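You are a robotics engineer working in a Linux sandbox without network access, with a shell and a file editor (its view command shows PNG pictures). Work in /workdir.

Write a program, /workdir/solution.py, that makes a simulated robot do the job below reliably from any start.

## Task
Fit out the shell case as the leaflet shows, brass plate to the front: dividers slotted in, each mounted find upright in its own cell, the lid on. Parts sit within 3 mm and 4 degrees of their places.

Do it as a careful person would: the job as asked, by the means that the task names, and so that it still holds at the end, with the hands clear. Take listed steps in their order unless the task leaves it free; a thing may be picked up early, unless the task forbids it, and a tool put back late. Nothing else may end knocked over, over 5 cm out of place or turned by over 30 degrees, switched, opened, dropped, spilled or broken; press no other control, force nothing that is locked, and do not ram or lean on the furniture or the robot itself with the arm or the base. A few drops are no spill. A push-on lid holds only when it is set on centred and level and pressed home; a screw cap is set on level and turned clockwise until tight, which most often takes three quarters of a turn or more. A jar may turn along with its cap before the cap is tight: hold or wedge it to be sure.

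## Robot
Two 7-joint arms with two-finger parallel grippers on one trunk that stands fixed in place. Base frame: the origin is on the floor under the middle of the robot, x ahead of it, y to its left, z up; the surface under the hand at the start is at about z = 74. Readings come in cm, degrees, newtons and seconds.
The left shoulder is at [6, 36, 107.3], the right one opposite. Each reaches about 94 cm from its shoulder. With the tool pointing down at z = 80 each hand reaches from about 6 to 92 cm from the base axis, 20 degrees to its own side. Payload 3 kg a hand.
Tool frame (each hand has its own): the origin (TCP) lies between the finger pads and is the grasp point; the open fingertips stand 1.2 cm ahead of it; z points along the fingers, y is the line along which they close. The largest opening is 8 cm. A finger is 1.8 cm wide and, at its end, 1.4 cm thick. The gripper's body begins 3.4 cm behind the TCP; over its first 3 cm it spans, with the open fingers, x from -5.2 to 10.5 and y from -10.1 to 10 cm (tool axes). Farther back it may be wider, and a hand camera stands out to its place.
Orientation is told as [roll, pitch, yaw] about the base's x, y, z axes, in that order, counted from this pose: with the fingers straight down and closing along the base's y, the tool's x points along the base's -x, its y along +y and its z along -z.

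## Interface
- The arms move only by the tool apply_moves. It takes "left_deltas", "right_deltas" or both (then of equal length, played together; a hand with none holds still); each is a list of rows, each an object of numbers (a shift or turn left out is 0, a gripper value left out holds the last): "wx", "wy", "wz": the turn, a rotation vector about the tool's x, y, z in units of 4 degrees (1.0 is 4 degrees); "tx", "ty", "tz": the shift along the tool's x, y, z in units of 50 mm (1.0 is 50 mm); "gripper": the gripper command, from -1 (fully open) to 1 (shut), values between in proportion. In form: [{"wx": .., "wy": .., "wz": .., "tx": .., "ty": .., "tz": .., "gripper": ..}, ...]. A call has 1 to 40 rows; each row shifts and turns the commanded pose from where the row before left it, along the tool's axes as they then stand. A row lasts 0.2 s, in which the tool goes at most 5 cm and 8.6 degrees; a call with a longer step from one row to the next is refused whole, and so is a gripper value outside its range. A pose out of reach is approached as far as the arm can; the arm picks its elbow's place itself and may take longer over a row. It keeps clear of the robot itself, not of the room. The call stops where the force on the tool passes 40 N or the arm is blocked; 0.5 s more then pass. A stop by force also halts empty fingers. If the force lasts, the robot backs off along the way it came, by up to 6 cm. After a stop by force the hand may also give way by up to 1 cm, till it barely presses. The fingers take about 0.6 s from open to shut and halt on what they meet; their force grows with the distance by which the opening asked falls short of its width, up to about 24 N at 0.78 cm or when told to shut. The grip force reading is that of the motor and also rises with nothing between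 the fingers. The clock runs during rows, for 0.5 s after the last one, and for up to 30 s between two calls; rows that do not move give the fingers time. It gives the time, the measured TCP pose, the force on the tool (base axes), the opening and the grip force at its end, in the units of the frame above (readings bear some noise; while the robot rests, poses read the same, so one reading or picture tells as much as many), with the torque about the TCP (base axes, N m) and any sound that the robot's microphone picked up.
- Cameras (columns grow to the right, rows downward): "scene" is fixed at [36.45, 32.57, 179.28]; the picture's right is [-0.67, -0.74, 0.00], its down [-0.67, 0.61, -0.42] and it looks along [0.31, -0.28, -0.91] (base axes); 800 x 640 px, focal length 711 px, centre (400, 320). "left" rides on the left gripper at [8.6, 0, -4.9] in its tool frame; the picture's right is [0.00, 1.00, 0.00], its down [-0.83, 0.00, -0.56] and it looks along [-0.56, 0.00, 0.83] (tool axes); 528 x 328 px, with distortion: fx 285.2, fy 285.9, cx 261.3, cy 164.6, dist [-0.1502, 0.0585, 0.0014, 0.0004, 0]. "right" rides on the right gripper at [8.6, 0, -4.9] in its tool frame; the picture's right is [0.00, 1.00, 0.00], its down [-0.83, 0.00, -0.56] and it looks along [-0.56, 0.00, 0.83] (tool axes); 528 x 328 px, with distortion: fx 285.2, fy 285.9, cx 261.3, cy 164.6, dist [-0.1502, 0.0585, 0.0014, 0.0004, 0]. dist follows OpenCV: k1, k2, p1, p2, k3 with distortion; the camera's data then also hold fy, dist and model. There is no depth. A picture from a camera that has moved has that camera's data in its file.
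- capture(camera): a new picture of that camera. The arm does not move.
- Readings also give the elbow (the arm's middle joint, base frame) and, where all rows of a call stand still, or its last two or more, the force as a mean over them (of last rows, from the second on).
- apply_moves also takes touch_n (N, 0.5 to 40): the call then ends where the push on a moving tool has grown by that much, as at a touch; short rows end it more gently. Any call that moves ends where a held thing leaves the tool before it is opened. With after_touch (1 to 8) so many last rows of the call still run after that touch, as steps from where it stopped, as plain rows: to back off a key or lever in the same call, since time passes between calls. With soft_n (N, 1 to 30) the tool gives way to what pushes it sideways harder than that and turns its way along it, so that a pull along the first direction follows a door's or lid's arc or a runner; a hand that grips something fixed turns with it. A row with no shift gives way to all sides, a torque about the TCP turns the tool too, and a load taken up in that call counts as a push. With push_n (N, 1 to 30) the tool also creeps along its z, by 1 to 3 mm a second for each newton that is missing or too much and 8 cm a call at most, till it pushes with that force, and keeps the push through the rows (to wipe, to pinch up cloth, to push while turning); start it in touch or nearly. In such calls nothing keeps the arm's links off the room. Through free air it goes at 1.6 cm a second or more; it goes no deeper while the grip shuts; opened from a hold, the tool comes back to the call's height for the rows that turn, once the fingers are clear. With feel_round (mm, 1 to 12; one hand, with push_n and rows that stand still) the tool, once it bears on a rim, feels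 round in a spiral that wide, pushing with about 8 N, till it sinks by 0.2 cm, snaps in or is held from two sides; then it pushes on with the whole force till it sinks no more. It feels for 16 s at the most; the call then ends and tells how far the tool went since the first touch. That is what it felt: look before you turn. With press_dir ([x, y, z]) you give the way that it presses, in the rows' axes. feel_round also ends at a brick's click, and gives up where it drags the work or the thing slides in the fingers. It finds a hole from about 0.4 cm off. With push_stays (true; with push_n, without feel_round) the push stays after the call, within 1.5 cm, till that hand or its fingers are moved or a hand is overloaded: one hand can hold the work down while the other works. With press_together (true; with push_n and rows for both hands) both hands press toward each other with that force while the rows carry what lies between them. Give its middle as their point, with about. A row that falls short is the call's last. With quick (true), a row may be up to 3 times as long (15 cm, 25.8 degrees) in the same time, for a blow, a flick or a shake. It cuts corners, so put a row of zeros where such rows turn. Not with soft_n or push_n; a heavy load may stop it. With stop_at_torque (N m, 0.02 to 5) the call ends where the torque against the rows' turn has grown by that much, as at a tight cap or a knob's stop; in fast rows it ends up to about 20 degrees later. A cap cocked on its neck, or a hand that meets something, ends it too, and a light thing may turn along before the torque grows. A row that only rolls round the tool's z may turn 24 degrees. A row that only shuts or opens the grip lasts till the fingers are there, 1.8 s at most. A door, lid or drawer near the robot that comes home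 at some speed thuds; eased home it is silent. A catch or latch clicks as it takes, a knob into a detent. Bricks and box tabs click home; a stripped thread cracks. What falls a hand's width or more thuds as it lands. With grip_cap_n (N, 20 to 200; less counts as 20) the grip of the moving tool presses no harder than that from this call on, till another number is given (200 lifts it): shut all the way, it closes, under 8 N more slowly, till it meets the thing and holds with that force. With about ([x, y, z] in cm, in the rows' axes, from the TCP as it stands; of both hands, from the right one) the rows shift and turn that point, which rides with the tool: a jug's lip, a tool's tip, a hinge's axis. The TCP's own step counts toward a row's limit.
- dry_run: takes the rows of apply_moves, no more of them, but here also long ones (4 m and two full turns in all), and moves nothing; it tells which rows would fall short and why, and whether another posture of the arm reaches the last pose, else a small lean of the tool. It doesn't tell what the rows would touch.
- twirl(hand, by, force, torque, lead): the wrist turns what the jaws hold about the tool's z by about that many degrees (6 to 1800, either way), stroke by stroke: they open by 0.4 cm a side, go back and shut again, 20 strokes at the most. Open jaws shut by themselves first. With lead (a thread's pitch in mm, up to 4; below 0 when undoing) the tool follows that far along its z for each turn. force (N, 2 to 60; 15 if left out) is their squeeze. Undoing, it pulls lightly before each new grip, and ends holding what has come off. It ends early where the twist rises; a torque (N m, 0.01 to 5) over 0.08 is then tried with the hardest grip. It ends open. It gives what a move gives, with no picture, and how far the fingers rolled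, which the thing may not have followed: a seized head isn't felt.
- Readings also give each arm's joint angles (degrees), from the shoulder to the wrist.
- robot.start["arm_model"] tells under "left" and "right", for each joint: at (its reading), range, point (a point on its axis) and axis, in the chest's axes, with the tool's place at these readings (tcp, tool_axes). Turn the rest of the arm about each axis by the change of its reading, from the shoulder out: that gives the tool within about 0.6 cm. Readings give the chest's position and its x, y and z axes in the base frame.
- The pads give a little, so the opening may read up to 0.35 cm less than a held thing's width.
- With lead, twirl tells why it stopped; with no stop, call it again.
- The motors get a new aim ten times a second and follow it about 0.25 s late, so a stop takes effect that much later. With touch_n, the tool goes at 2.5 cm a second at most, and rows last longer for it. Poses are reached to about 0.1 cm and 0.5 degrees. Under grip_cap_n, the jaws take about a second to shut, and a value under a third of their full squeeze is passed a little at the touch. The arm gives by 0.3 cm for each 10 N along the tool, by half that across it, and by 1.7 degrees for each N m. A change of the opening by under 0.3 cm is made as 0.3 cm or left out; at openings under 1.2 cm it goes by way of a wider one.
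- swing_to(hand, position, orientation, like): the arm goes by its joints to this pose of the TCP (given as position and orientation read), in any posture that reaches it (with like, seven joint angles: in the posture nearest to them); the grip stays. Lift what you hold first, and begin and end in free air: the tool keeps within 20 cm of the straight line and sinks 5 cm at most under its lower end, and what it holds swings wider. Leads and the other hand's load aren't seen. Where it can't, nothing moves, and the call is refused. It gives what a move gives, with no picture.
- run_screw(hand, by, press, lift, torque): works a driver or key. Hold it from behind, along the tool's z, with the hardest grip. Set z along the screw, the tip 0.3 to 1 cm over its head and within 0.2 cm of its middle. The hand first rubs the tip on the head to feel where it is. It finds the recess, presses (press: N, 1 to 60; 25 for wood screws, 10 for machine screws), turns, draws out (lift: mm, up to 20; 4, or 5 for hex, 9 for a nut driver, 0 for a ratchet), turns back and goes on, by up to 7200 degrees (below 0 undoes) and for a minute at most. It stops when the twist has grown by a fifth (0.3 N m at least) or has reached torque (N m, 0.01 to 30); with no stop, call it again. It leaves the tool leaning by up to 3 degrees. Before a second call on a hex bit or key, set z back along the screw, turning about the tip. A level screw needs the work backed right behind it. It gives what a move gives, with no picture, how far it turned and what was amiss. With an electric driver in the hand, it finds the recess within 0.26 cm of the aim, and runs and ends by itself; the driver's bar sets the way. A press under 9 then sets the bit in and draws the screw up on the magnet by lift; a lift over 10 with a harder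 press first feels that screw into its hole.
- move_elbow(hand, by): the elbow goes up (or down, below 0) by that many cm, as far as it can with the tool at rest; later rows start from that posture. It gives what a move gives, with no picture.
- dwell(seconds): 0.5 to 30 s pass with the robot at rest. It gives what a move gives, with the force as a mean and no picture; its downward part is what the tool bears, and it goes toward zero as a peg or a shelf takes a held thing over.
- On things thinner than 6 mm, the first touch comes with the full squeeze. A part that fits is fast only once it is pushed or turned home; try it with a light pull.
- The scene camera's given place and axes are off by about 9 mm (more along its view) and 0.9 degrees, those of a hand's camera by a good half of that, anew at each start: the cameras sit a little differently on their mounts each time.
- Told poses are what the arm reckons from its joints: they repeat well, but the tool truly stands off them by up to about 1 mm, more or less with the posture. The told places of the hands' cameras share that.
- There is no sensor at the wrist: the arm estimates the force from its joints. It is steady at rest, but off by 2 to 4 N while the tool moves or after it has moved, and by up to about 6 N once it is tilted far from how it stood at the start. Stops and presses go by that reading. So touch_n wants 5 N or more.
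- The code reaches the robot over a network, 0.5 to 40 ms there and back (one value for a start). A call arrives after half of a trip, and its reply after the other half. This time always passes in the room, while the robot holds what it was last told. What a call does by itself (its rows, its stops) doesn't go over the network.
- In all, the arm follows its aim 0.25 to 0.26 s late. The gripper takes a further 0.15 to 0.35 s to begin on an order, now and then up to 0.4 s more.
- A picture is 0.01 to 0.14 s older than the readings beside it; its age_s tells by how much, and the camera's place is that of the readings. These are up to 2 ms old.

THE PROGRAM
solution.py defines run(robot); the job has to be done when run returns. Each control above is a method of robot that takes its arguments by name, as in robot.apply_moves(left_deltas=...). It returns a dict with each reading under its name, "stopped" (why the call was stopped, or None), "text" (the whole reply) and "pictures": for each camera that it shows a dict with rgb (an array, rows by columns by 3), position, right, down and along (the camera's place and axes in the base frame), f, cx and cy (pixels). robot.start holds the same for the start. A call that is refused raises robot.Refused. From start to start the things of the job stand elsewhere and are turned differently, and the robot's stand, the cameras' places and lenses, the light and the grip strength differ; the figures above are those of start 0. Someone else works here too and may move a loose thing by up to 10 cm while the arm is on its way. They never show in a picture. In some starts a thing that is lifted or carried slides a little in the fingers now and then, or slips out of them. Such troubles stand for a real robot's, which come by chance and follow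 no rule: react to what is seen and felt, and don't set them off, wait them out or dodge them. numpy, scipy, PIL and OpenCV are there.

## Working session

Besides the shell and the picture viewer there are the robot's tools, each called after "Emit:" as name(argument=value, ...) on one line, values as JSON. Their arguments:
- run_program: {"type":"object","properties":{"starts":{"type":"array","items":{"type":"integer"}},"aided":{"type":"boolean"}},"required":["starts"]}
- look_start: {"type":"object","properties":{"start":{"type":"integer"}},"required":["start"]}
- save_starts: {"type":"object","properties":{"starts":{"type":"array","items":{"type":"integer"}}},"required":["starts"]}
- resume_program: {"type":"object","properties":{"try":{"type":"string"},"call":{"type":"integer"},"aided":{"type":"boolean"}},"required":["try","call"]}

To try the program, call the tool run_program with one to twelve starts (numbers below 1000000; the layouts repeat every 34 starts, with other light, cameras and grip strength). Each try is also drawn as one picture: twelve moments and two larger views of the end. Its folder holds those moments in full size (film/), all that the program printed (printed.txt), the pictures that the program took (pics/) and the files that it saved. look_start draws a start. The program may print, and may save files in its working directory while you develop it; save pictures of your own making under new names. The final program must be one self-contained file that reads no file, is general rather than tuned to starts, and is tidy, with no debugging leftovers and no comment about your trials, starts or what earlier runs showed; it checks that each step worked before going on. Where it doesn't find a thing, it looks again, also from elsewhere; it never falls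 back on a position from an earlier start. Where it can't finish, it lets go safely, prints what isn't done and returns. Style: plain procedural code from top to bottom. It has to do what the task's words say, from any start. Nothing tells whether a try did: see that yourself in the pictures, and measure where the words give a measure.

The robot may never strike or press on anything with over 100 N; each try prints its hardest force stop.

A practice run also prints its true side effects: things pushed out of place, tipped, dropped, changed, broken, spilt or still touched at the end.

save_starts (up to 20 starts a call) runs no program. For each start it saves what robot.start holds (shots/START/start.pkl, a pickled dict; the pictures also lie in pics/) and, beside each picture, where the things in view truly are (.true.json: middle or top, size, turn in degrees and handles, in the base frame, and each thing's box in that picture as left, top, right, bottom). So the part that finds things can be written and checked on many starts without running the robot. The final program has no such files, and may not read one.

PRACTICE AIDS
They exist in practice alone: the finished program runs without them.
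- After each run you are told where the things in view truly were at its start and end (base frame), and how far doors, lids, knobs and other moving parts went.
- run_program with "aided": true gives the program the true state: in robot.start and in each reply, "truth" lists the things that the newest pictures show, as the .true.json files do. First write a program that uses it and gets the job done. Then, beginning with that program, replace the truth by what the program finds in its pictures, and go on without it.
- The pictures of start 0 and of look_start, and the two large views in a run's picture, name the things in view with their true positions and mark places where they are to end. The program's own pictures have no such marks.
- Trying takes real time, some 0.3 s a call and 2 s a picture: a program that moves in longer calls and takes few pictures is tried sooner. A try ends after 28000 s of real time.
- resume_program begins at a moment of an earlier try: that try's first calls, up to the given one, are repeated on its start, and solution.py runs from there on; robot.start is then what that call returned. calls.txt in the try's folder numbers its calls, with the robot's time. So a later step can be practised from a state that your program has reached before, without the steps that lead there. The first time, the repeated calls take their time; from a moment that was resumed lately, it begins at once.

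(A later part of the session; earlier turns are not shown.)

```bash
cd /workdir && cat src/a_head.py src/b_geom.py src/c_motion.py
```

```text
"""Fits out the shell case: long dividers, short dividers, nine mounted finds, lid.

Lengths are in cm and angles in degrees. A pose is a 4 x 4 matrix in the base frame. A part's
origin is the middle of its underside; the case's x axis points away from its brass plate.
"""
from itertools import product

import cv2
import numpy as np
from scipy import ndimage
from scipy.spatial.transform import Rotation

# The robot.
SHOULDER = {"left": np.array([6.0, 36.0, 107.3]), "right": np.array([6.0, -36.0, 107.3])}
SIDE = {"left": 1, "right": -1}
OTHER = {"left": "right", "right": "left"}
ARM_LENGTH = 71.9
WRIST_BACK, WRIST_ASIDE = 20.7, 8.8
WRIST_MIDDLE, WRIST_SWING = 45.0, 147.0
FINGERTIP, FINGER_HALF, FINGER_THICK = 1.2, 0.88, 1.57
MAX_GAP = 8.0
CAMERA_PLACE = np.array([8.6, 0.0, -4.9])
CAMERA_AXIS = np.array([-0.562, 0.0, 0.827])
TOOL_DOWN = np.diag([-1.0, 1.0, -1.0])
UP = np.array([0.0, 0.0, 1.0])
TOUCH, JAM = 6.0, 12.0

# The parts.
TABLE = 74.0
CLEAR = TABLE + 10
BOARD_HALF, BOARD_THICK = (17.0, 13.0), 0.8
HOLDERS_AHEAD, HOLDERS_ASIDE, HOLDER_HALF = (9.8, 14.6), 6.5, (0.9, 1.55, 0.7)
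CASE_HALF, CASE_INSIDE, CASE_HEIGHT, CASE_FLOOR = (10.3, 11.5), (9.1, 10.3), 4.6, 1.2
CASE_DEPTH = CASE_HEIGHT - CASE_FLOOR
CELL_PITCH, CELL_HALF = (6.2, 7.0), (2.9, 3.3)
LABEL_AHEAD, LABEL_HALF = 2.3, (0.44, 2.9)
DIVIDER_LENGTH = {"long": 21.3, "short": 18.9}
DIVIDER_THICK, DIVIDER_HEIGHT = 0.4, 2.6
NOTCHES = {"long": (3.5, 2.0), "short": (3.1, 0.6)}
MOUNT_RADIUS, MOUNT_HEIGHT, SHELL_TOP = 1.9, 1.2, 2.4
LID_LIP, LID_TOP, LID_FRAME, KNOB_TOP = 0.6, 1.4, 1.9, 3.4
FELT = np.array([170.0, 157.0, 122.0])

# The leaflet's plan: where the dividers stand, and the finds from the far left to the near right.
SLOTS = [("long", (3.1, 0.0), 0.0), ("long", (-3.1, 0.0), 0.0), ("short", (0.0, 3.5), 90.0), ("short", (0.0, -3.5), 90.0)]
FINDS = ["pink scallop", "green sea glass", "white sand dollar",
         "brown cockle", "orange starfish", "purple scallop",
         "blue sea glass", "beige whelk", "yellow cockle"]

# Per find: the shell's red, green and blue share and brightness; the dark share near it and farther out.
FIND_LOOKS = {"pink scallop": (0.447, 0.288, 0.265, 1.14, 0.07, 0),
              "green sea glass": (0.257, 0.444, 0.299, 0.77, 0.50, 0),
              "white sand dollar": (0.347, 0.341, 0.313, 1.30, 0.13, 0),
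              "brown cockle": (0.463, 0.323, 0.214, 0.70, 0.29, 0),
              "orange starfish": (0.499, 0.330, 0.171, 1.25, 0.25, 0),
              "purple scallop": (0.357, 0.268, 0.374, 0.72, 0.11, 0),
              "blue sea glass": (0.208, 0.331, 0.461, 0.90, 0.55, 0),
              "beige whelk": (0.399, 0.338, 0.261, 1.03, 0.58, 0),
              "yellow cockle": (0.452, 0.387, 0.161, 1.07, 0.25, 0)}
LOOKS_SPREAD, LOOKS_MOST = (0.018, 0.01, 0.018, 0.18, 0.12, 0.12), (99, 99, 99, 6, 5, 5)

# The shells, turned as in the leaflet: their rims (half or a fifth of a regular one), where ribs meet.
SHELL_RIM = {
    "green sea glass": ((0.06, -1.63), (0.9, -1.0), (1.25, -0.31), (1.12, 0.08), (-0.02, 1.31), (-0.45, 1.5),
                        (-0.89, 1.06), (-0.99, 0.4), (-0.75, -0.75), (-0.49, -1.43), (-0.26, -1.66)),
    "blue sea glass": ((0.25, -1.4), (0.72, -0.96), (1.09, 0.06), (1.11, 0.47), (0.68, 1.24), (-0.03, 1.66),
                       (-0.82, 0.99), (-1.05, 0.3), (-0.67, -0.56), (0.0, -1.29)),
    "beige whelk": ((0, -1.78), (0.65, -1.22), (0.72, -0.72), (0.1, 1.3), (-0.1, 1.3), (-0.72, -0.72), (-0.65, -1.22)),
    "cockle": ((1.44, 0), (1.33, 0.93), (0.84, 1.48), (0.34, 1.65), (0.11, 1.61), (-0.21, 1.63), (-0.43, 1.49),
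               (-0.7, 1.44), (-0.84, 1.24), (-1.12, 1.08), (-1.2, 0.81), (-1.41, 0.57), (-1.39, 0.3), (-1.49, 0)),
    "scallop": ((1.7, 0), (1.68, 0.65), (1.25, 0.8), (0.9, 1.57), (0.5, 1.93), (0, 2.05), (-0.69, 1.88),
                (-1.41, 1.18), (-1.62, 0.5), (-1.66, 0)),
    "orange starfish": ((1.75, -0.2), (1.75, 0.2), (0.93, 0.68)),
    "white sand dollar": ((1.67, 0), (1.59, 0.52), (1.35, 0.98), (0.98, 1.35))}
RIM_HEIGHT = 1.4
HINGE = {"scallop": 1.55, "cockle": 1.5}
FIVEFOLD = ("orange starfish", "white sand dollar")
PALE = ("beige whelk", "white sand dollar")
PETAL_ANGLE = 54.0

# How the work is done: the case's place, the TCP's height on a part, the fingertips' in a cell.
CASE_WORKS_AT, MOST_PULL, MAY_STAY = 65.0, 9.0, 4.0
SLIDE_STEP = 0.4
DIVIDER_GRIPS, ENDS_AHEAD, DIVIDER_GAP, DIVIDER_CARRY = (2.2, 2.8), (7.6, 4.0), 1.8, TABLE + 8.6
LYING_GAP, HANDOVER = 3.6, (52.0, 0.0, 97.0)
KNOB_GRIP, LID_CARRY = 2.8, TABLE + 10
FIND_GRIP, FIND_GAP, FIND_CARRY = 2.0, 4.8, TABLE + 7.2
CELL_YAWS, SCALLOP_TWIST = (38, -38, 142, -142), 1.7
TIPS_IN_MIDDLE, TIPS_AT_WALL = 0.9, 1.6
FIND_OFF, FIND_OFF_LATER, BESIDE_WHELK = (0.18, 2.6), (0.06, 0.6), 1.77

# What the program knows at the moment; run() fills it.
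world = {}


class Trouble(Exception):
    """A step cannot be finished."""


class Slipped(Exception):
    """The carried part has left the fingers; tells the tool's pose at that moment."""


# ---------------------------------------------------------------- geometry

def turned(vector):
    return Rotation.from_rotvec(vector, degrees=True).as_matrix()


def turn_vector(matrix):
    return Rotation.from_matrix(matrix[:3, :3]).as_rotvec(degrees=True)


def pose_of(position=(0, 0, 0), turn=np.eye(3)):
    pose = np.eye(4)
    pose[:3, :3], pose[:3, 3] = turn, position
    return pose


def flat_pose(position, yaw=0.0):
    return pose_of(position, turned(UP * yaw))


def shifted(pose, shift):
    return pose_of(shift) @ pose


def at_height(pose, z):
    return shifted(pose, UP * (z - pose[2, 3]))


def nudged(pose, change):
    """The pose turned by change[:3] and shifted by change[3:] in its own axes."""
    return pose @ pose_of(change[3:], turned(change[:3]))


def inverse(pose):
    return np.linalg.inv(pose)


def carried(pose, points):
    return np.asarray(points, float) @ pose[:3, :3].T + pose[:3, 3]


def unit(vectors):
    return vectors / np.maximum(np.linalg.norm(vectors, axis=-1, keepdims=True), 1e-9)


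def wrapped(angle, period=360.0):
    return (angle + period / 2) % period - period / 2


def heading(vector):
    return np.degrees(np.arctan2(vector[1], vector[0]))


def tilt_and_yaw(turn):
    """Splits a turn into a yaw followed by a tilt about a level axis."""
    axis = turn[:3, 2]
    tilt = unit(np.cross(UP, axis)) * np.degrees(np.arccos(np.clip(axis[2], -1, 1)))
    return tilt, heading(turned(-tilt) @ turn[:3, 0])


def tilt_of(pose):
    return np.degrees(np.arccos(np.clip(pose[2, 2], -1, 1)))


def yaw_of(pose):
    return tilt_and_yaw(pose)[1]


def apart(first, second):
    """Distance and angle between two poses."""
    step = inverse(first) @ second
    return np.linalg.norm(step[:3, 3]), np.linalg.norm(turn_vector(step))


def beyond_edge(pose, half, points):
    """How far points lie outside a rectangle, as seen from above; negative inside."""
    over = np.abs(carried(inverse(pose), points)[..., :2]) - half
    return np.linalg.norm(np.maximum(over, 0), axis=-1) + np.minimum(over.max(-1), 0)


def tool_pose(position, yaw=0.0, lean=0.0):
    """Fingers down; a positive lean about their closing line lifts the camera's side."""
    return pose_of(position, turned(UP * yaw) @ turned([0, lean, 0]) @ TOOL_DOWN)


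# ---------------------------------------------------------------- moving the arms

def reading(hand, name):
    return world["reply"][f"{hand}_{name}"]


def tool_now(hand):
    turn = Rotation.from_euler("xyz", reading(hand, "orientation"), degrees=True).as_matrix()
    return world["skew"][hand] @ pose_of(reading(hand, "position"), turn @ TOOL_DOWN)


def bearing(hand, position):
    return heading(np.asarray(position) - SHOULDER[hand])


def tool_angles(hand, pose):
    """Tilt and yaw of the tool, the yaw counted the way that the wrist can turn."""
    tilt, yaw = tilt_and_yaw(pose[:3, :3] @ TOOL_DOWN)
    middle = bearing(hand, pose[:3, 3]) - SIDE[hand] * WRIST_MIDDLE
    return tilt, middle + wrapped(yaw - middle)


def spare_reach(hand, pose):
    """How much arm is left at this pose; negative where the arm or the wrist falls short."""
    middle = bearing(hand, pose[:3, 3]) - SIDE[hand] * WRIST_MIDDLE
    if abs(tool_angles(hand, pose)[1] - middle) > WRIST_SWING:
        return -99.0
    axis = pose[:3, 2]
    flange = pose[:3, 3] - WRIST_BACK * axis - SHOULDER[hand]
    along = flange @ axis
    across = np.linalg.norm(flange - along * axis) - WRIST_ASIDE
    return ARM_LENGTH - np.hypot(along, across)


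def way_between(hand, start, end, step, turn):
    """Evenly spaced poses from start (left out) to end."""
    (tilt0, yaw0), (tilt1, yaw1) = tool_angles(hand, start), tool_angles(hand, end)
    shift = end[:3, 3] - start[:3, 3]
    angle = np.hypot(np.linalg.norm(tilt1 - tilt0), yaw1 - yaw0)
    count = int(np.ceil(max(np.linalg.norm(shift) / step, angle / turn, 1)))
    return [pose_of(start[:3, 3] + part * shift,
                    turned(tilt0 + part * (tilt1 - tilt0))
                    @ turned(UP * (yaw0 + part * (yaw1 - yaw0))) @ TOOL_DOWN)
            for part in np.arange(1, count + 1) / count]


def send(hand, rows, **options):
    world["reply"] = world["robot"].apply_moves(**{f"{hand}_deltas": rows}, **options)
    return world["reply"]["stopped"]


def move(hand, *goals, step=4.0, turn=7.0, rest=1, **options):
    """Takes the tool through the goals in straight lines; tells whether it got to the last."""
    way = [world["aim"][hand]]
    for goal in goals:
        way += way_between(hand, way[-1], goal, step, turn)
    way += [way[-1]] * rest
    for first in range(0, len(way) - 1, 40):
        part = way[first:first + 41]
        steps = [inverse(a) @ b for a, b in zip(part, part[1:])]
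        rows = [dict(zip(("wx", "wy", "wz", "tx", "ty", "tz"),
                         np.r_[turn_vector(s) / 4, s[:3, 3] / 5].round(6).tolist())) for s in steps]
        stopped = send(hand, rows, **options)
        distance, angle = apart(part[-1], tool_now(hand))
        short = bool(stopped) or distance > 1.0 or angle > 3
        world["aim"][hand] = tool_now(hand) if short else part[-1]
        if world["holding"] == hand and reading(hand, "finger_gap") < 0.15:
            world["holding"] = None
            dbg_slip(hand)
            raise Slipped(tool_now(hand))
        if short:
            return False
    return True


def settle(hand, goal, within=0.05, tries=4):
    """Corrects what the joints leave over at a goal."""
    for _ in range(tries):
        now = tool_now(hand)
        distance, angle = apart(now, goal)
        if distance < within and angle < 6 * within:
            return
        error = inverse(now) @ goal
        move(hand, nudged(world["aim"][hand], 0.6 * np.r_[turn_vector(error), error[:3, 3]]))


def set_gap(hand, gap, **options):
    send(hand, [{"gripper": float(1 - 2 * gap / MAX_GAP)}] * 3, **options)
    if gap == 0 or world["holding"] == hand:
        world["holding"] = hand if gap == 0 else None
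    return reading(hand, "finger_gap")


def creep(hand, goal, step=0.3, turn=0.5):
    """Goes on in short steps, each making up for the last one's error; False at a touch."""
    planned = tool_now(hand)
    for target in way_between(hand, planned, goal, step, turn):
        error = inverse(tool_now(hand)) @ planned
        if error[2, 3] > 0.25:
            return False
        aim = nudged(world["aim"][hand] @ inverse(planned) @ target, 0.8 * np.r_[turn_vector(error), error[:3, 3]])
        if not move(hand, aim, touch_n=TOUCH):
            return False
        planned = target
    return True


def rise(hand, height, step=1.0):
    """Straight up to a height, if the hand is below it."""
    aim = world["aim"][hand]
    return aim[2, 3] >= height or move(hand, at_height(aim, height), step=step)


def park(hand):
    place = tool_pose((42, SIDE[hand] * 40, 100))
    if apart(world["aim"][hand], place)[0] > 1:
        rise(hand, CLEAR + 4, step=3)
        move(hand, place)


def travel(hand, goal, height=CLEAR, step=4.0):
    """Up, over and down to a goal, with the other hand out of the way."""
    park(OTHER[hand])
    start = world["aim"][hand]
    way = [at_height(pose, height) for pose in (start, goal) if pose[2, 3] < height - 0.01]
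    return move(hand, *way, goal, step=step, rest=3)


def nearer_hand(point):
    return "left" if point[1] > 0 else "right"
```

```bash
cd /workdir && cat src/d_vision.py src/e_parts.py
```

```text
# ---------------------------------------------------------------- cameras

def tints(colours):
    """Shares of red, green and blue."""
    return (colours + 4) / (colours.sum(-1, keepdims=True) + 12)


def warmth(colours):
    return tints(colours) @ np.float32([1, 0, -1])


def view_of(picture, camera, tool=None, gap=MAX_GAP):
    axes = np.array([picture["right"], picture["down"], picture["along"]], float).T
    told = world["skew"][camera] @ pose_of(picture["position"], Rotation.from_matrix(axes).as_matrix())
    return {"camera": camera, "told": told, "pose": nudged(told, world["mount"][camera]),
            "image": picture["rgb"].astype(np.float32) * world["gains"][camera],
            "focal": np.array([picture["f"], picture.get("fy", picture["f"])], float),
            "centre": np.array([picture["cx"], picture["cy"]], float),
            "dist": np.array(picture.get("dist", np.zeros(5)), float), "tool": tool, "gap": gap}


def look(camera):
    picture = world["robot"].capture(camera=camera)["pictures"][camera]
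    if camera == "scene":
        return view_of(picture, camera)
    return view_of(picture, camera, tool_now(camera), reading(camera, "finger_gap"))


def project(view, points, camera_pose=None):
    """Pixels of points; those behind or far beside the camera land outside the picture."""
    local = carried(inverse(view["pose"] if camera_pose is None else camera_pose), points)
    depth = np.maximum(local[..., 2], 0.01)
    x, y = np.clip(local[..., 0] / depth, -1.5, 1.5), np.clip(local[..., 1] / depth, -1.5, 1.5)
    k1, k2, p1, p2, k3 = view["dist"]
    r2 = x * x + y * y
    radial = 1 + r2 * (k1 + r2 * (k2 + r2 * k3))
    bent = np.stack([x * radial + 2 * p1 * x * y + p2 * (r2 + 2 * x * x),
                     y * radial + p1 * (r2 + 2 * y * y) + 2 * p2 * x * y], -1)
    return bent * view["focal"] + view["centre"]


def sample(image, pixels):
    """The image's values at an array of pixels, rows by columns by 2."""
    return cv2.remap(image, pixels.astype(np.float32), None, cv2.INTER_LINEAR, borderMode=cv2.BORDER_REPLICATE)


def open_pixels(view):
    """Mask of the pixels that the hand's own fingers do not cover."""
    if "open" not in view:
        mask = np.ones(view["image"].shape[:2], np.uint8)
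        if view["tool"] is not None:
            for side in (-1, 1):
                for low, high in (((-0.1, 1.55, 1.35), (-0.1, 1.55, -0.7)), ((-0.1, 1.55, -0.6), (0.6, 2.8, -3.0))):
                    corners = [(x, side * (view["gap"] / 2 + y), z)
                               for x in (-1.1, 1.1) for inner, outer, z in (low, high) for y in (inner, outer)]
                    pixels = project(view, carried(view["tool"], corners))
                    cv2.fillConvexPoly(mask, cv2.convexHull(pixels.astype(np.int32)), 0)
        mask[:3], mask[-3:], mask[:, :3], mask[:, -3:] = 0, 0, 0, 0
        view["open"] = cv2.erode(mask, np.ones((5, 5), np.uint8)).astype(np.float32)
    return view["open"]


def in_sight(view, pixels):
    return sample(open_pixels(view), pixels.reshape(-1, 1, 2) if pixels.ndim == 2 else pixels).reshape(pixels.shape[:-1]) > 0.9


def plane_points(pose, half, grain):
    """A grid on the pose's xy plane: rows follow its y, columns its x."""
    xs, ys = (np.arange(-round(h / grain), round(h / grain) + 1) * grain for h in half)
    x, y = np.meshgrid(xs, ys)
    return carried(pose, np.stack([x, y, 0 * x], -1))


def top_view(view, points):
    """The colours at a grid of points, and which of them are in sight."""
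    pixels = project(view, points)
    return sample(view["image"], pixels), in_sight(view, pixels)


def looking_at(target, distance, yaw=0.0, lean=0.0):
    """The tool pose whose camera has the target in the middle of its picture."""
    pose = tool_pose(target, yaw, lean)
    return pose @ pose_of(-CAMERA_PLACE - distance * CAMERA_AXIS)


# ---------------------------------------------------------------- fitting outlines

def edge(points, along, outward, colour):
    """Outline samples: point, direction, outward direction, and the colour that rises outward."""
    points = np.atleast_2d(points)
    return np.hstack([points] + [np.broadcast_to(v, (len(points), np.shape(v)[-1])) for v in (along, outward, colour)])


def straight_edge(middle, along, half, outward, colour, spacing=0.4):
    steps = np.linspace(-half, half, max(2, int(2 * half / spacing) + 1))
    return edge(np.asarray(middle, float) + np.outer(steps, along), along, outward, colour)


def hidden(points, eye, boxes):
    """Which points lie behind one of the boxes, each a pose of its middle and half sizes."""
    behind = np.zeros(len(points), bool)
    for pose, half in boxes:
        start, end = carried(inverse(pose), eye), carried(inverse(pose), points)
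        with np.errstate(divide="ignore", invalid="ignore"):
            low, high = ((side * (np.array(half) - 0.03) - start) / (end - start) for side in (-1, 1))
        enter, leave = np.minimum(low, high).max(1), np.maximum(low, high).min(1)
        behind |= (enter < leave) & (enter < 1) & (leave > 0)
    return behind


def find_edges(view, pose, outline, width):
    """Seeks each outline sample in the picture, across its edge and within width pixels."""
    edges = outline(carried(inverse(pose), view["pose"][:3, 3]))
    edges = edges[~hidden(carried(pose, edges[:, :3]), view["pose"][:3, 3], view.get("screens", []))]
    points = edges[:, :3]
    pixels, ahead, outside = (project(view, carried(pose, points + 0.02 * v)) for v in (0, edges[:, 3:6], edges[:, 6:9]))
    along = unit(ahead - pixels)
    normals = along[:, ::-1] * (-1, 1)
    normals *= np.where(((outside - pixels) * normals).sum(1) < 0, -1, 1)[:, None]
    keep = in_sight(view, pixels)
    edges, pixels, along, normals = edges[keep], pixels[keep], along[keep], normals[keep]
    if not keep.any():
        return {"points": points[:0], "pixels": pixels, "normals": normals, "found": keep[:0]}
    steps = np.arange(-width - 2, width + 2.01, 0.25)
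    line = pixels[:, None] + steps[:, None] * normals[:, None]
    colours = sum(sample(view["image"], line + k * along[:, None]) for k in (-1.5, -0.5, 0.5, 1.5)) / 4
    slopes = 4 * ndimage.gaussian_filter1d(np.dstack([colours, 400 * warmth(colours)]), 3, axis=1, order=1)
    weights = edges[:, None, 9:]
    rise = np.where(weights.any(-1), (slopes * weights).sum(-1), 0.6 * np.linalg.norm(slopes, axis=-1)) * in_sight(view, line)
    peak = (rise[:, 8:-8] >= rise[:, 7:-9]) & (rise[:, 8:-8] > rise[:, 9:-7])
    best = (rise[:, 8:-8] * peak * (1 - 0.5 * (steps[8:-8] / width) ** 2)).argmax(1) + 8
    rows = np.arange(len(best))
    before, top, after = (rise[rows, best + k] for k in (-1, 0, 1))
    offset = steps[best] + 0.125 * np.clip((before - after) / np.minimum(before - 2 * top + after, -1e-6), -2, 2)
    return {"points": edges[:, :3], "pixels": pixels + offset[:, None] * normals, "normals": normals,
            "found": (top > 2.5) & peak[rows, best - 8]}


def fit_outline(views, pose, outline, spread, widths=(12, 6, 3, 2), mount_spread=None, slack=0.0):
    """Moves a part's pose till its outline lies on the pictures' edges.

    spread tells how far each of the six freedoms may be off. With mount_spread the camera's
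    place on its hand is fitted too. Gives the pose, the share of the outline in sight that was
    matched, and how uncertain each freedom remains.
    """
    camera = views[0]["camera"]
    spread = np.r_[spread, np.zeros(6) if mount_spread is None else mount_spread]
    free = np.flatnonzero(spread)
    values = np.zeros(12)

    def misses(values):
        moved = nudged(pose, values[:6])
        return np.concatenate([
            ((project(view, carried(moved, seen["points"]), nudged(view["told"], mount + values[6:]))
              - seen["pixels"]) * seen["normals"]).sum(1) for view, seen in zip(views, sought)])

    mount = world["mount"][camera]
    for width in widths:
        for view in views:
            view["pose"] = nudged(view["told"], mount + values[6:])
        sought = [find_edges(view, nudged(pose, values[:6]), outline, width) for view in views]
        found = np.concatenate([seen["found"] for seen in sought])
        if found.sum() < 8:
            return pose, 0.0, spread[:6]
        miss = misses(values)
        slopes = np.stack([(misses(values + 0.01 * np.eye(12)[k]) - miss) / 0.01 for k in free], 1)
        change = np.zeros(len(free))
        for scale in np.geomspace(width, max(0.5, width / 6), 8):
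            weight = found / (1 + ((miss + slopes @ change) / scale) ** 2) ** 2
            normal = slopes.T @ (weight[:, None] * slopes) + np.diag(spread[free] ** -2)
            change = -np.linalg.solve(normal, slopes.T @ (weight * miss) + values[free] / spread[free] ** 2)
        values[free] += change
    world["mount"][camera] = mount + values[6:]
    doubt = np.zeros(12)
    doubt[free] = np.sqrt(np.diag(np.linalg.inv(normal)))
    return nudged(pose, values[:6]), np.mean(found & (np.abs(misses(values)) < max(1.2, slack))), doubt[:6]


# ---------------------------------------------------------------- the parts' outlines

# Weights of red, green, blue and warmth that rise across an edge.
LESS_TEAL = (1.0, 0.0, -1.0, 0.0)
MORE_TEAL = (-1.0, 0.0, 1.0, 0.0)
WARMER = (0.0, 0.0, 0.0, 1.0)
GREENER = (-0.5, 1.0, -0.5, 0.0)
LESS_BLUE = (0.0, 0.0, -1.0, 0.0)
BRIGHTER = (0.4, 0.4, 0.2, 0.0)
DARKER = (-0.3, -0.5, -0.3, 0.0)
ANY_CHANGE = (0.0, 0.0, 0.0, 0.0)
ON_TABLE = (0, 0, 3, 2, 2, 0)


def walls():
    """For each wall of an upright box: its axis, its outward direction and its direction."""
    return [(k, side * np.eye(3)[k], np.eye(3)[1 - k]) for k in (0, 1) for side in (-1, 1)]


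def box_outline(eye, half, bottom, top, colour, spacing=0.4):
    """The silhouette of an upright box as seen from the eye."""
    edges = []
    for k, outward, along in walls():
        facing = eye @ outward > half[k]
        edges.append(straight_edge(outward * half[k] + UP * (bottom if facing else top), along,
                                   max(half[1 - k] - 0.4, 0.4 * half[1 - k]), outward, colour, spacing))
        for side in (-1, 1):
            if facing and side * eye @ along < half[1 - k]:
                corner = outward * half[k] + side * along * half[1 - k] + UP * (top + bottom) / 2
                edges.append(straight_edge(corner, UP, 0.35 * (top - bottom), side * along, colour, 0.3))
    return np.vstack(edges)


def sighted_at(points, eye, height):
    """Where the lines from the eye to the points pass a height."""
    return points + (eye - points) * ((height - points[:, 2]) / (eye[2] - points[:, 2]))[:, None]


def inside_case(edges, eye):
    """Those edges that the eye sees through the case's opening."""
    at_rim = sighted_at(edges[:, :3], eye, CASE_HEIGHT)
    return edges[(edges[:, 2] >= CASE_HEIGHT) | (np.abs(at_rim[:, :2]) < np.array(CASE_INSIDE) - 0.15).all(1)]


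def case_outline(eye):
    """The case's silhouette, and the border of what shows of its floor between the slots."""
    inner = []
    for k, outward, along in walls():
        base = outward * CASE_INSIDE[k] + UP * (CASE_HEIGHT if eye @ outward > CASE_INSIDE[k] else CASE_FLOOR + 0.02)
        inner += [straight_edge(base + along * cell * CELL_PITCH[1 - k], along, CELL_PITCH[1 - k] / 2 - 0.7, -outward, LESS_TEAL)
                  for cell in (-1, 0, 1)]
    return np.vstack([box_outline(eye, CASE_HALF, 0, CASE_HEIGHT, LESS_TEAL), inside_case(np.vstack(inner), eye)])


def empty_case_outline(eye):
    """The case with the labels on its floor."""
    labels = [straight_edge(np.array([row * CELL_PITCH[0] + LABEL_AHEAD, column * CELL_PITCH[1], CASE_FLOOR])
                            + outward * LABEL_HALF[k], along, LABEL_HALF[1 - k] - 0.25, outward, LESS_BLUE, 0.7)
              for k, outward, along in walls() for row in (-1, 0, 1) for column in (-1, 0, 1)]
    return np.vstack([case_outline(eye), inside_case(np.vstack(labels), eye)])


def grid_outline(eye):
    """The edges of the tops of the four dividers in the case."""
    return np.vstack([straight_edge(outward * (CELL_PITCH[k] + side * DIVIDER_THICK) / 2 + UP * (CASE_FLOOR + DIVIDER_HEIGHT),
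                                    along, CASE_INSIDE[1 - k] - 1, side * outward, DARKER)
                      for k, outward, along in walls() for side in (-1, 1)])


def lid_outline(eye, bottom=LID_LIP, top=LID_TOP):
    inside = np.array(CASE_HALF) - LID_FRAME
    inner = [straight_edge(outward * inside[k] + UP * top, along, inside[1 - k] - 0.5, -outward,
                           LESS_TEAL if eye @ outward > inside[k] else DARKER) for k, outward, along in walls()]
    return np.vstack([box_outline(eye, CASE_HALF, bottom, top, LESS_TEAL), *inner])


def shut_case_outline(eye):
    return lid_outline(eye, 0, CASE_HEIGHT - LID_LIP + LID_TOP)


def board_outline(eye):
    return box_outline(eye, BOARD_HALF, 0, BOARD_THICK, WARMER, 0.8)


def divider_outline(kind):
    return lambda eye: box_outline(eye, (DIVIDER_THICK / 2, DIVIDER_LENGTH[kind] / 2), 0, DIVIDER_HEIGHT, WARMER, 0.3)


def end_outline(kind, colour):
    """A divider's -y end and the top edges that lead to it, as seen from straight above."""
    across, along, _ = np.eye(3)
    end = -DIVIDER_LENGTH[kind] / 2
    edges = [straight_edge((0, end, 0), across, 0.12, -along, colour, 0.015)]
    edges += [straight_edge((side * DIVIDER_THICK / 2, end + 3, DIVIDER_HEIGHT), along, 2.8, side * across, colour, 0.12)
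              for side in (-1, 1)]
    return lambda eye: np.vstack(edges)


def mount_outline(eye):
    """The silhouette of a find's dark mount."""
    angles = np.radians(np.arange(0, 360, 7.5))
    outward = np.stack([np.cos(angles), np.sin(angles), 0 * angles], 1)
    facing = outward @ eye - MOUNT_RADIUS
    rim = (MOUNT_RADIUS - 0.02) * outward + np.where(facing > 0, 0, MOUNT_HEIGHT)[:, None] * UP
    return edge(rim, np.cross(UP, outward), outward, BRIGHTER)


def round_outline(name):
    """What shows of a find however it is turned: its mount, or the scallop that hides the mount."""
    if "scallop" not in name:
        return mount_outline
    outward = unit(mount_outline(UP)[:, :3] * (1, 1, 0))
    return lambda eye: edge(1.8 * outward + RIM_HEIGHT * UP, np.cross(UP, outward), outward, GREENER)


def shell_corners(name):
    """The corners of a shell's rim, anticlockwise."""
    kind = name.split()[-1]
    corners = np.array(SHELL_RIM[kind if kind in HINGE else name])
    if kind in HINGE:
        corners = np.vstack([corners[:-1], corners[:0:-1] * (1, -1)])
    if name in FIVEFOLD:
        corners = np.vstack([corners @ turned(UP * 72 * k)[:2, :2].T for k in range(5)])
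    return np.c_[corners, np.full(len(corners), RIM_HEIGHT)]


def beyond_rim(name, places):
    """How far places, given as x + iy, lie outside a shell's rim, counted from its middle."""
    corners = shell_corners(name) @ (1, 1j, 0)
    rim = np.linspace(corners, np.roll(corners, -1), 8, endpoint=False).ravel()
    return np.abs(places) - np.interp(np.angle(places), np.angle(rim), np.abs(rim), period=2 * np.pi)


def shell_outline(name):
    corners = shell_corners(name)
    colour = GREENER if "scallop" in name else DARKER
    rim = [straight_edge((a + b) / 2, unit(b - a), 0.35 * np.linalg.norm(b - a), np.cross(unit(b - a), UP), colour, 0.1)
           for a, b in zip(corners, np.roll(corners, -1, 0))]
    return lambda eye: np.vstack(rim)


def find_outline(name):
    """A find as seen from above: the shell's rim, and the mount where it shows beyond that."""
    corners, rim = shell_corners(name)[:, :2].astype(np.float32), shell_outline(name)

    def outline(eye):
        mount = mount_outline(eye)
        level = sighted_at(mount[:, :3], eye, RIM_HEIGHT)
        inside = [cv2.pointPolygonTest(corners, (x, y), True) for x, y, _ in level.tolist()]
        return np.vstack([rim(eye), mount[np.array(inside) < -0.12]])
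    return outline


def ring_colours(view, pose, height, radii):
    """The colours on rings round a find's middle at every half degree, and their places as x + iy."""
    places = np.outer(radii, np.exp(1j * np.radians(np.arange(0, 360, 0.5))))
    points = np.stack([places.real, places.imag, np.full(places.shape, height)], -1)
    return top_view(view, carried(pose, points))[0], places


def shell_turn(view, name, pose):
    """By about how much a find is turned against the given pose, from a view from above."""
    kind = name.split()[-1]
    if kind in HINGE:
        radii = np.arange(0.5, 1.35, 0.025)
        colours, places = ring_colours(view, pose, 1.7, radii)
        shade = ndimage.gaussian_filter(np.log(colours.sum(-1) + 1), (1, 3), mode=("nearest", "wrap"))
        slope = np.gradient(shade, radii, axis=0) + 1j * np.gradient(shade, np.radians(0.5), axis=1) / radii[:, None]
        seen = -slope ** 2 / (np.abs(slope) ** 2 + np.median(np.abs(slope)) ** 2)
        ribs = (places - HINGE[kind]) / places
        expected = (ribs / np.abs(ribs)) ** 2 * (np.abs(places - HINGE[kind]) > 0.7)
    elif name == "white sand dollar":
        colours, places = ring_colours(view, pose, 1.8, np.arange(0.4, 1.0, 0.025))
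        seen = ndimage.grey_closing(colours.sum(-1), (1, 31), mode="wrap") - colours.sum(-1)
        expected = np.cos(5 * (np.angle(places) - np.radians(PETAL_ANGLE)))
    else:
        colours, places = ring_colours(view, pose, RIM_HEIGHT, np.arange(0.3, 1.8, 0.025))
        low, high = np.percentile(colours.max(-1), (12, 88))
        seen = np.clip(4 * (colours.max(-1) - low) / (high - low) - 0.8, 0, 1)
        expected = beyond_rim(name, places) < 0
    match = np.fft.ifft(np.fft.fft(seen) * np.fft.fft(expected).conj()).real.sum(0)
    return wrapped(0.5 * match.argmax(), 72 if name in FIVEFOLD else 360)


def fit_find(view, name, pose, outline):
    """A find's pose from a view from above, and the share of its outline that was matched."""
    for widths in ((5, 3), (3, 2, 1.5)):
        pose = nudged(pose, (0, 0, shell_turn(view, name, pose), 0, 0, 0))
        pose, share, _ = fit_outline([view], pose, outline, (0, 0, 4 * ("dollar" not in name), 1, 1, 0.05), widths)
    return pose, share
```

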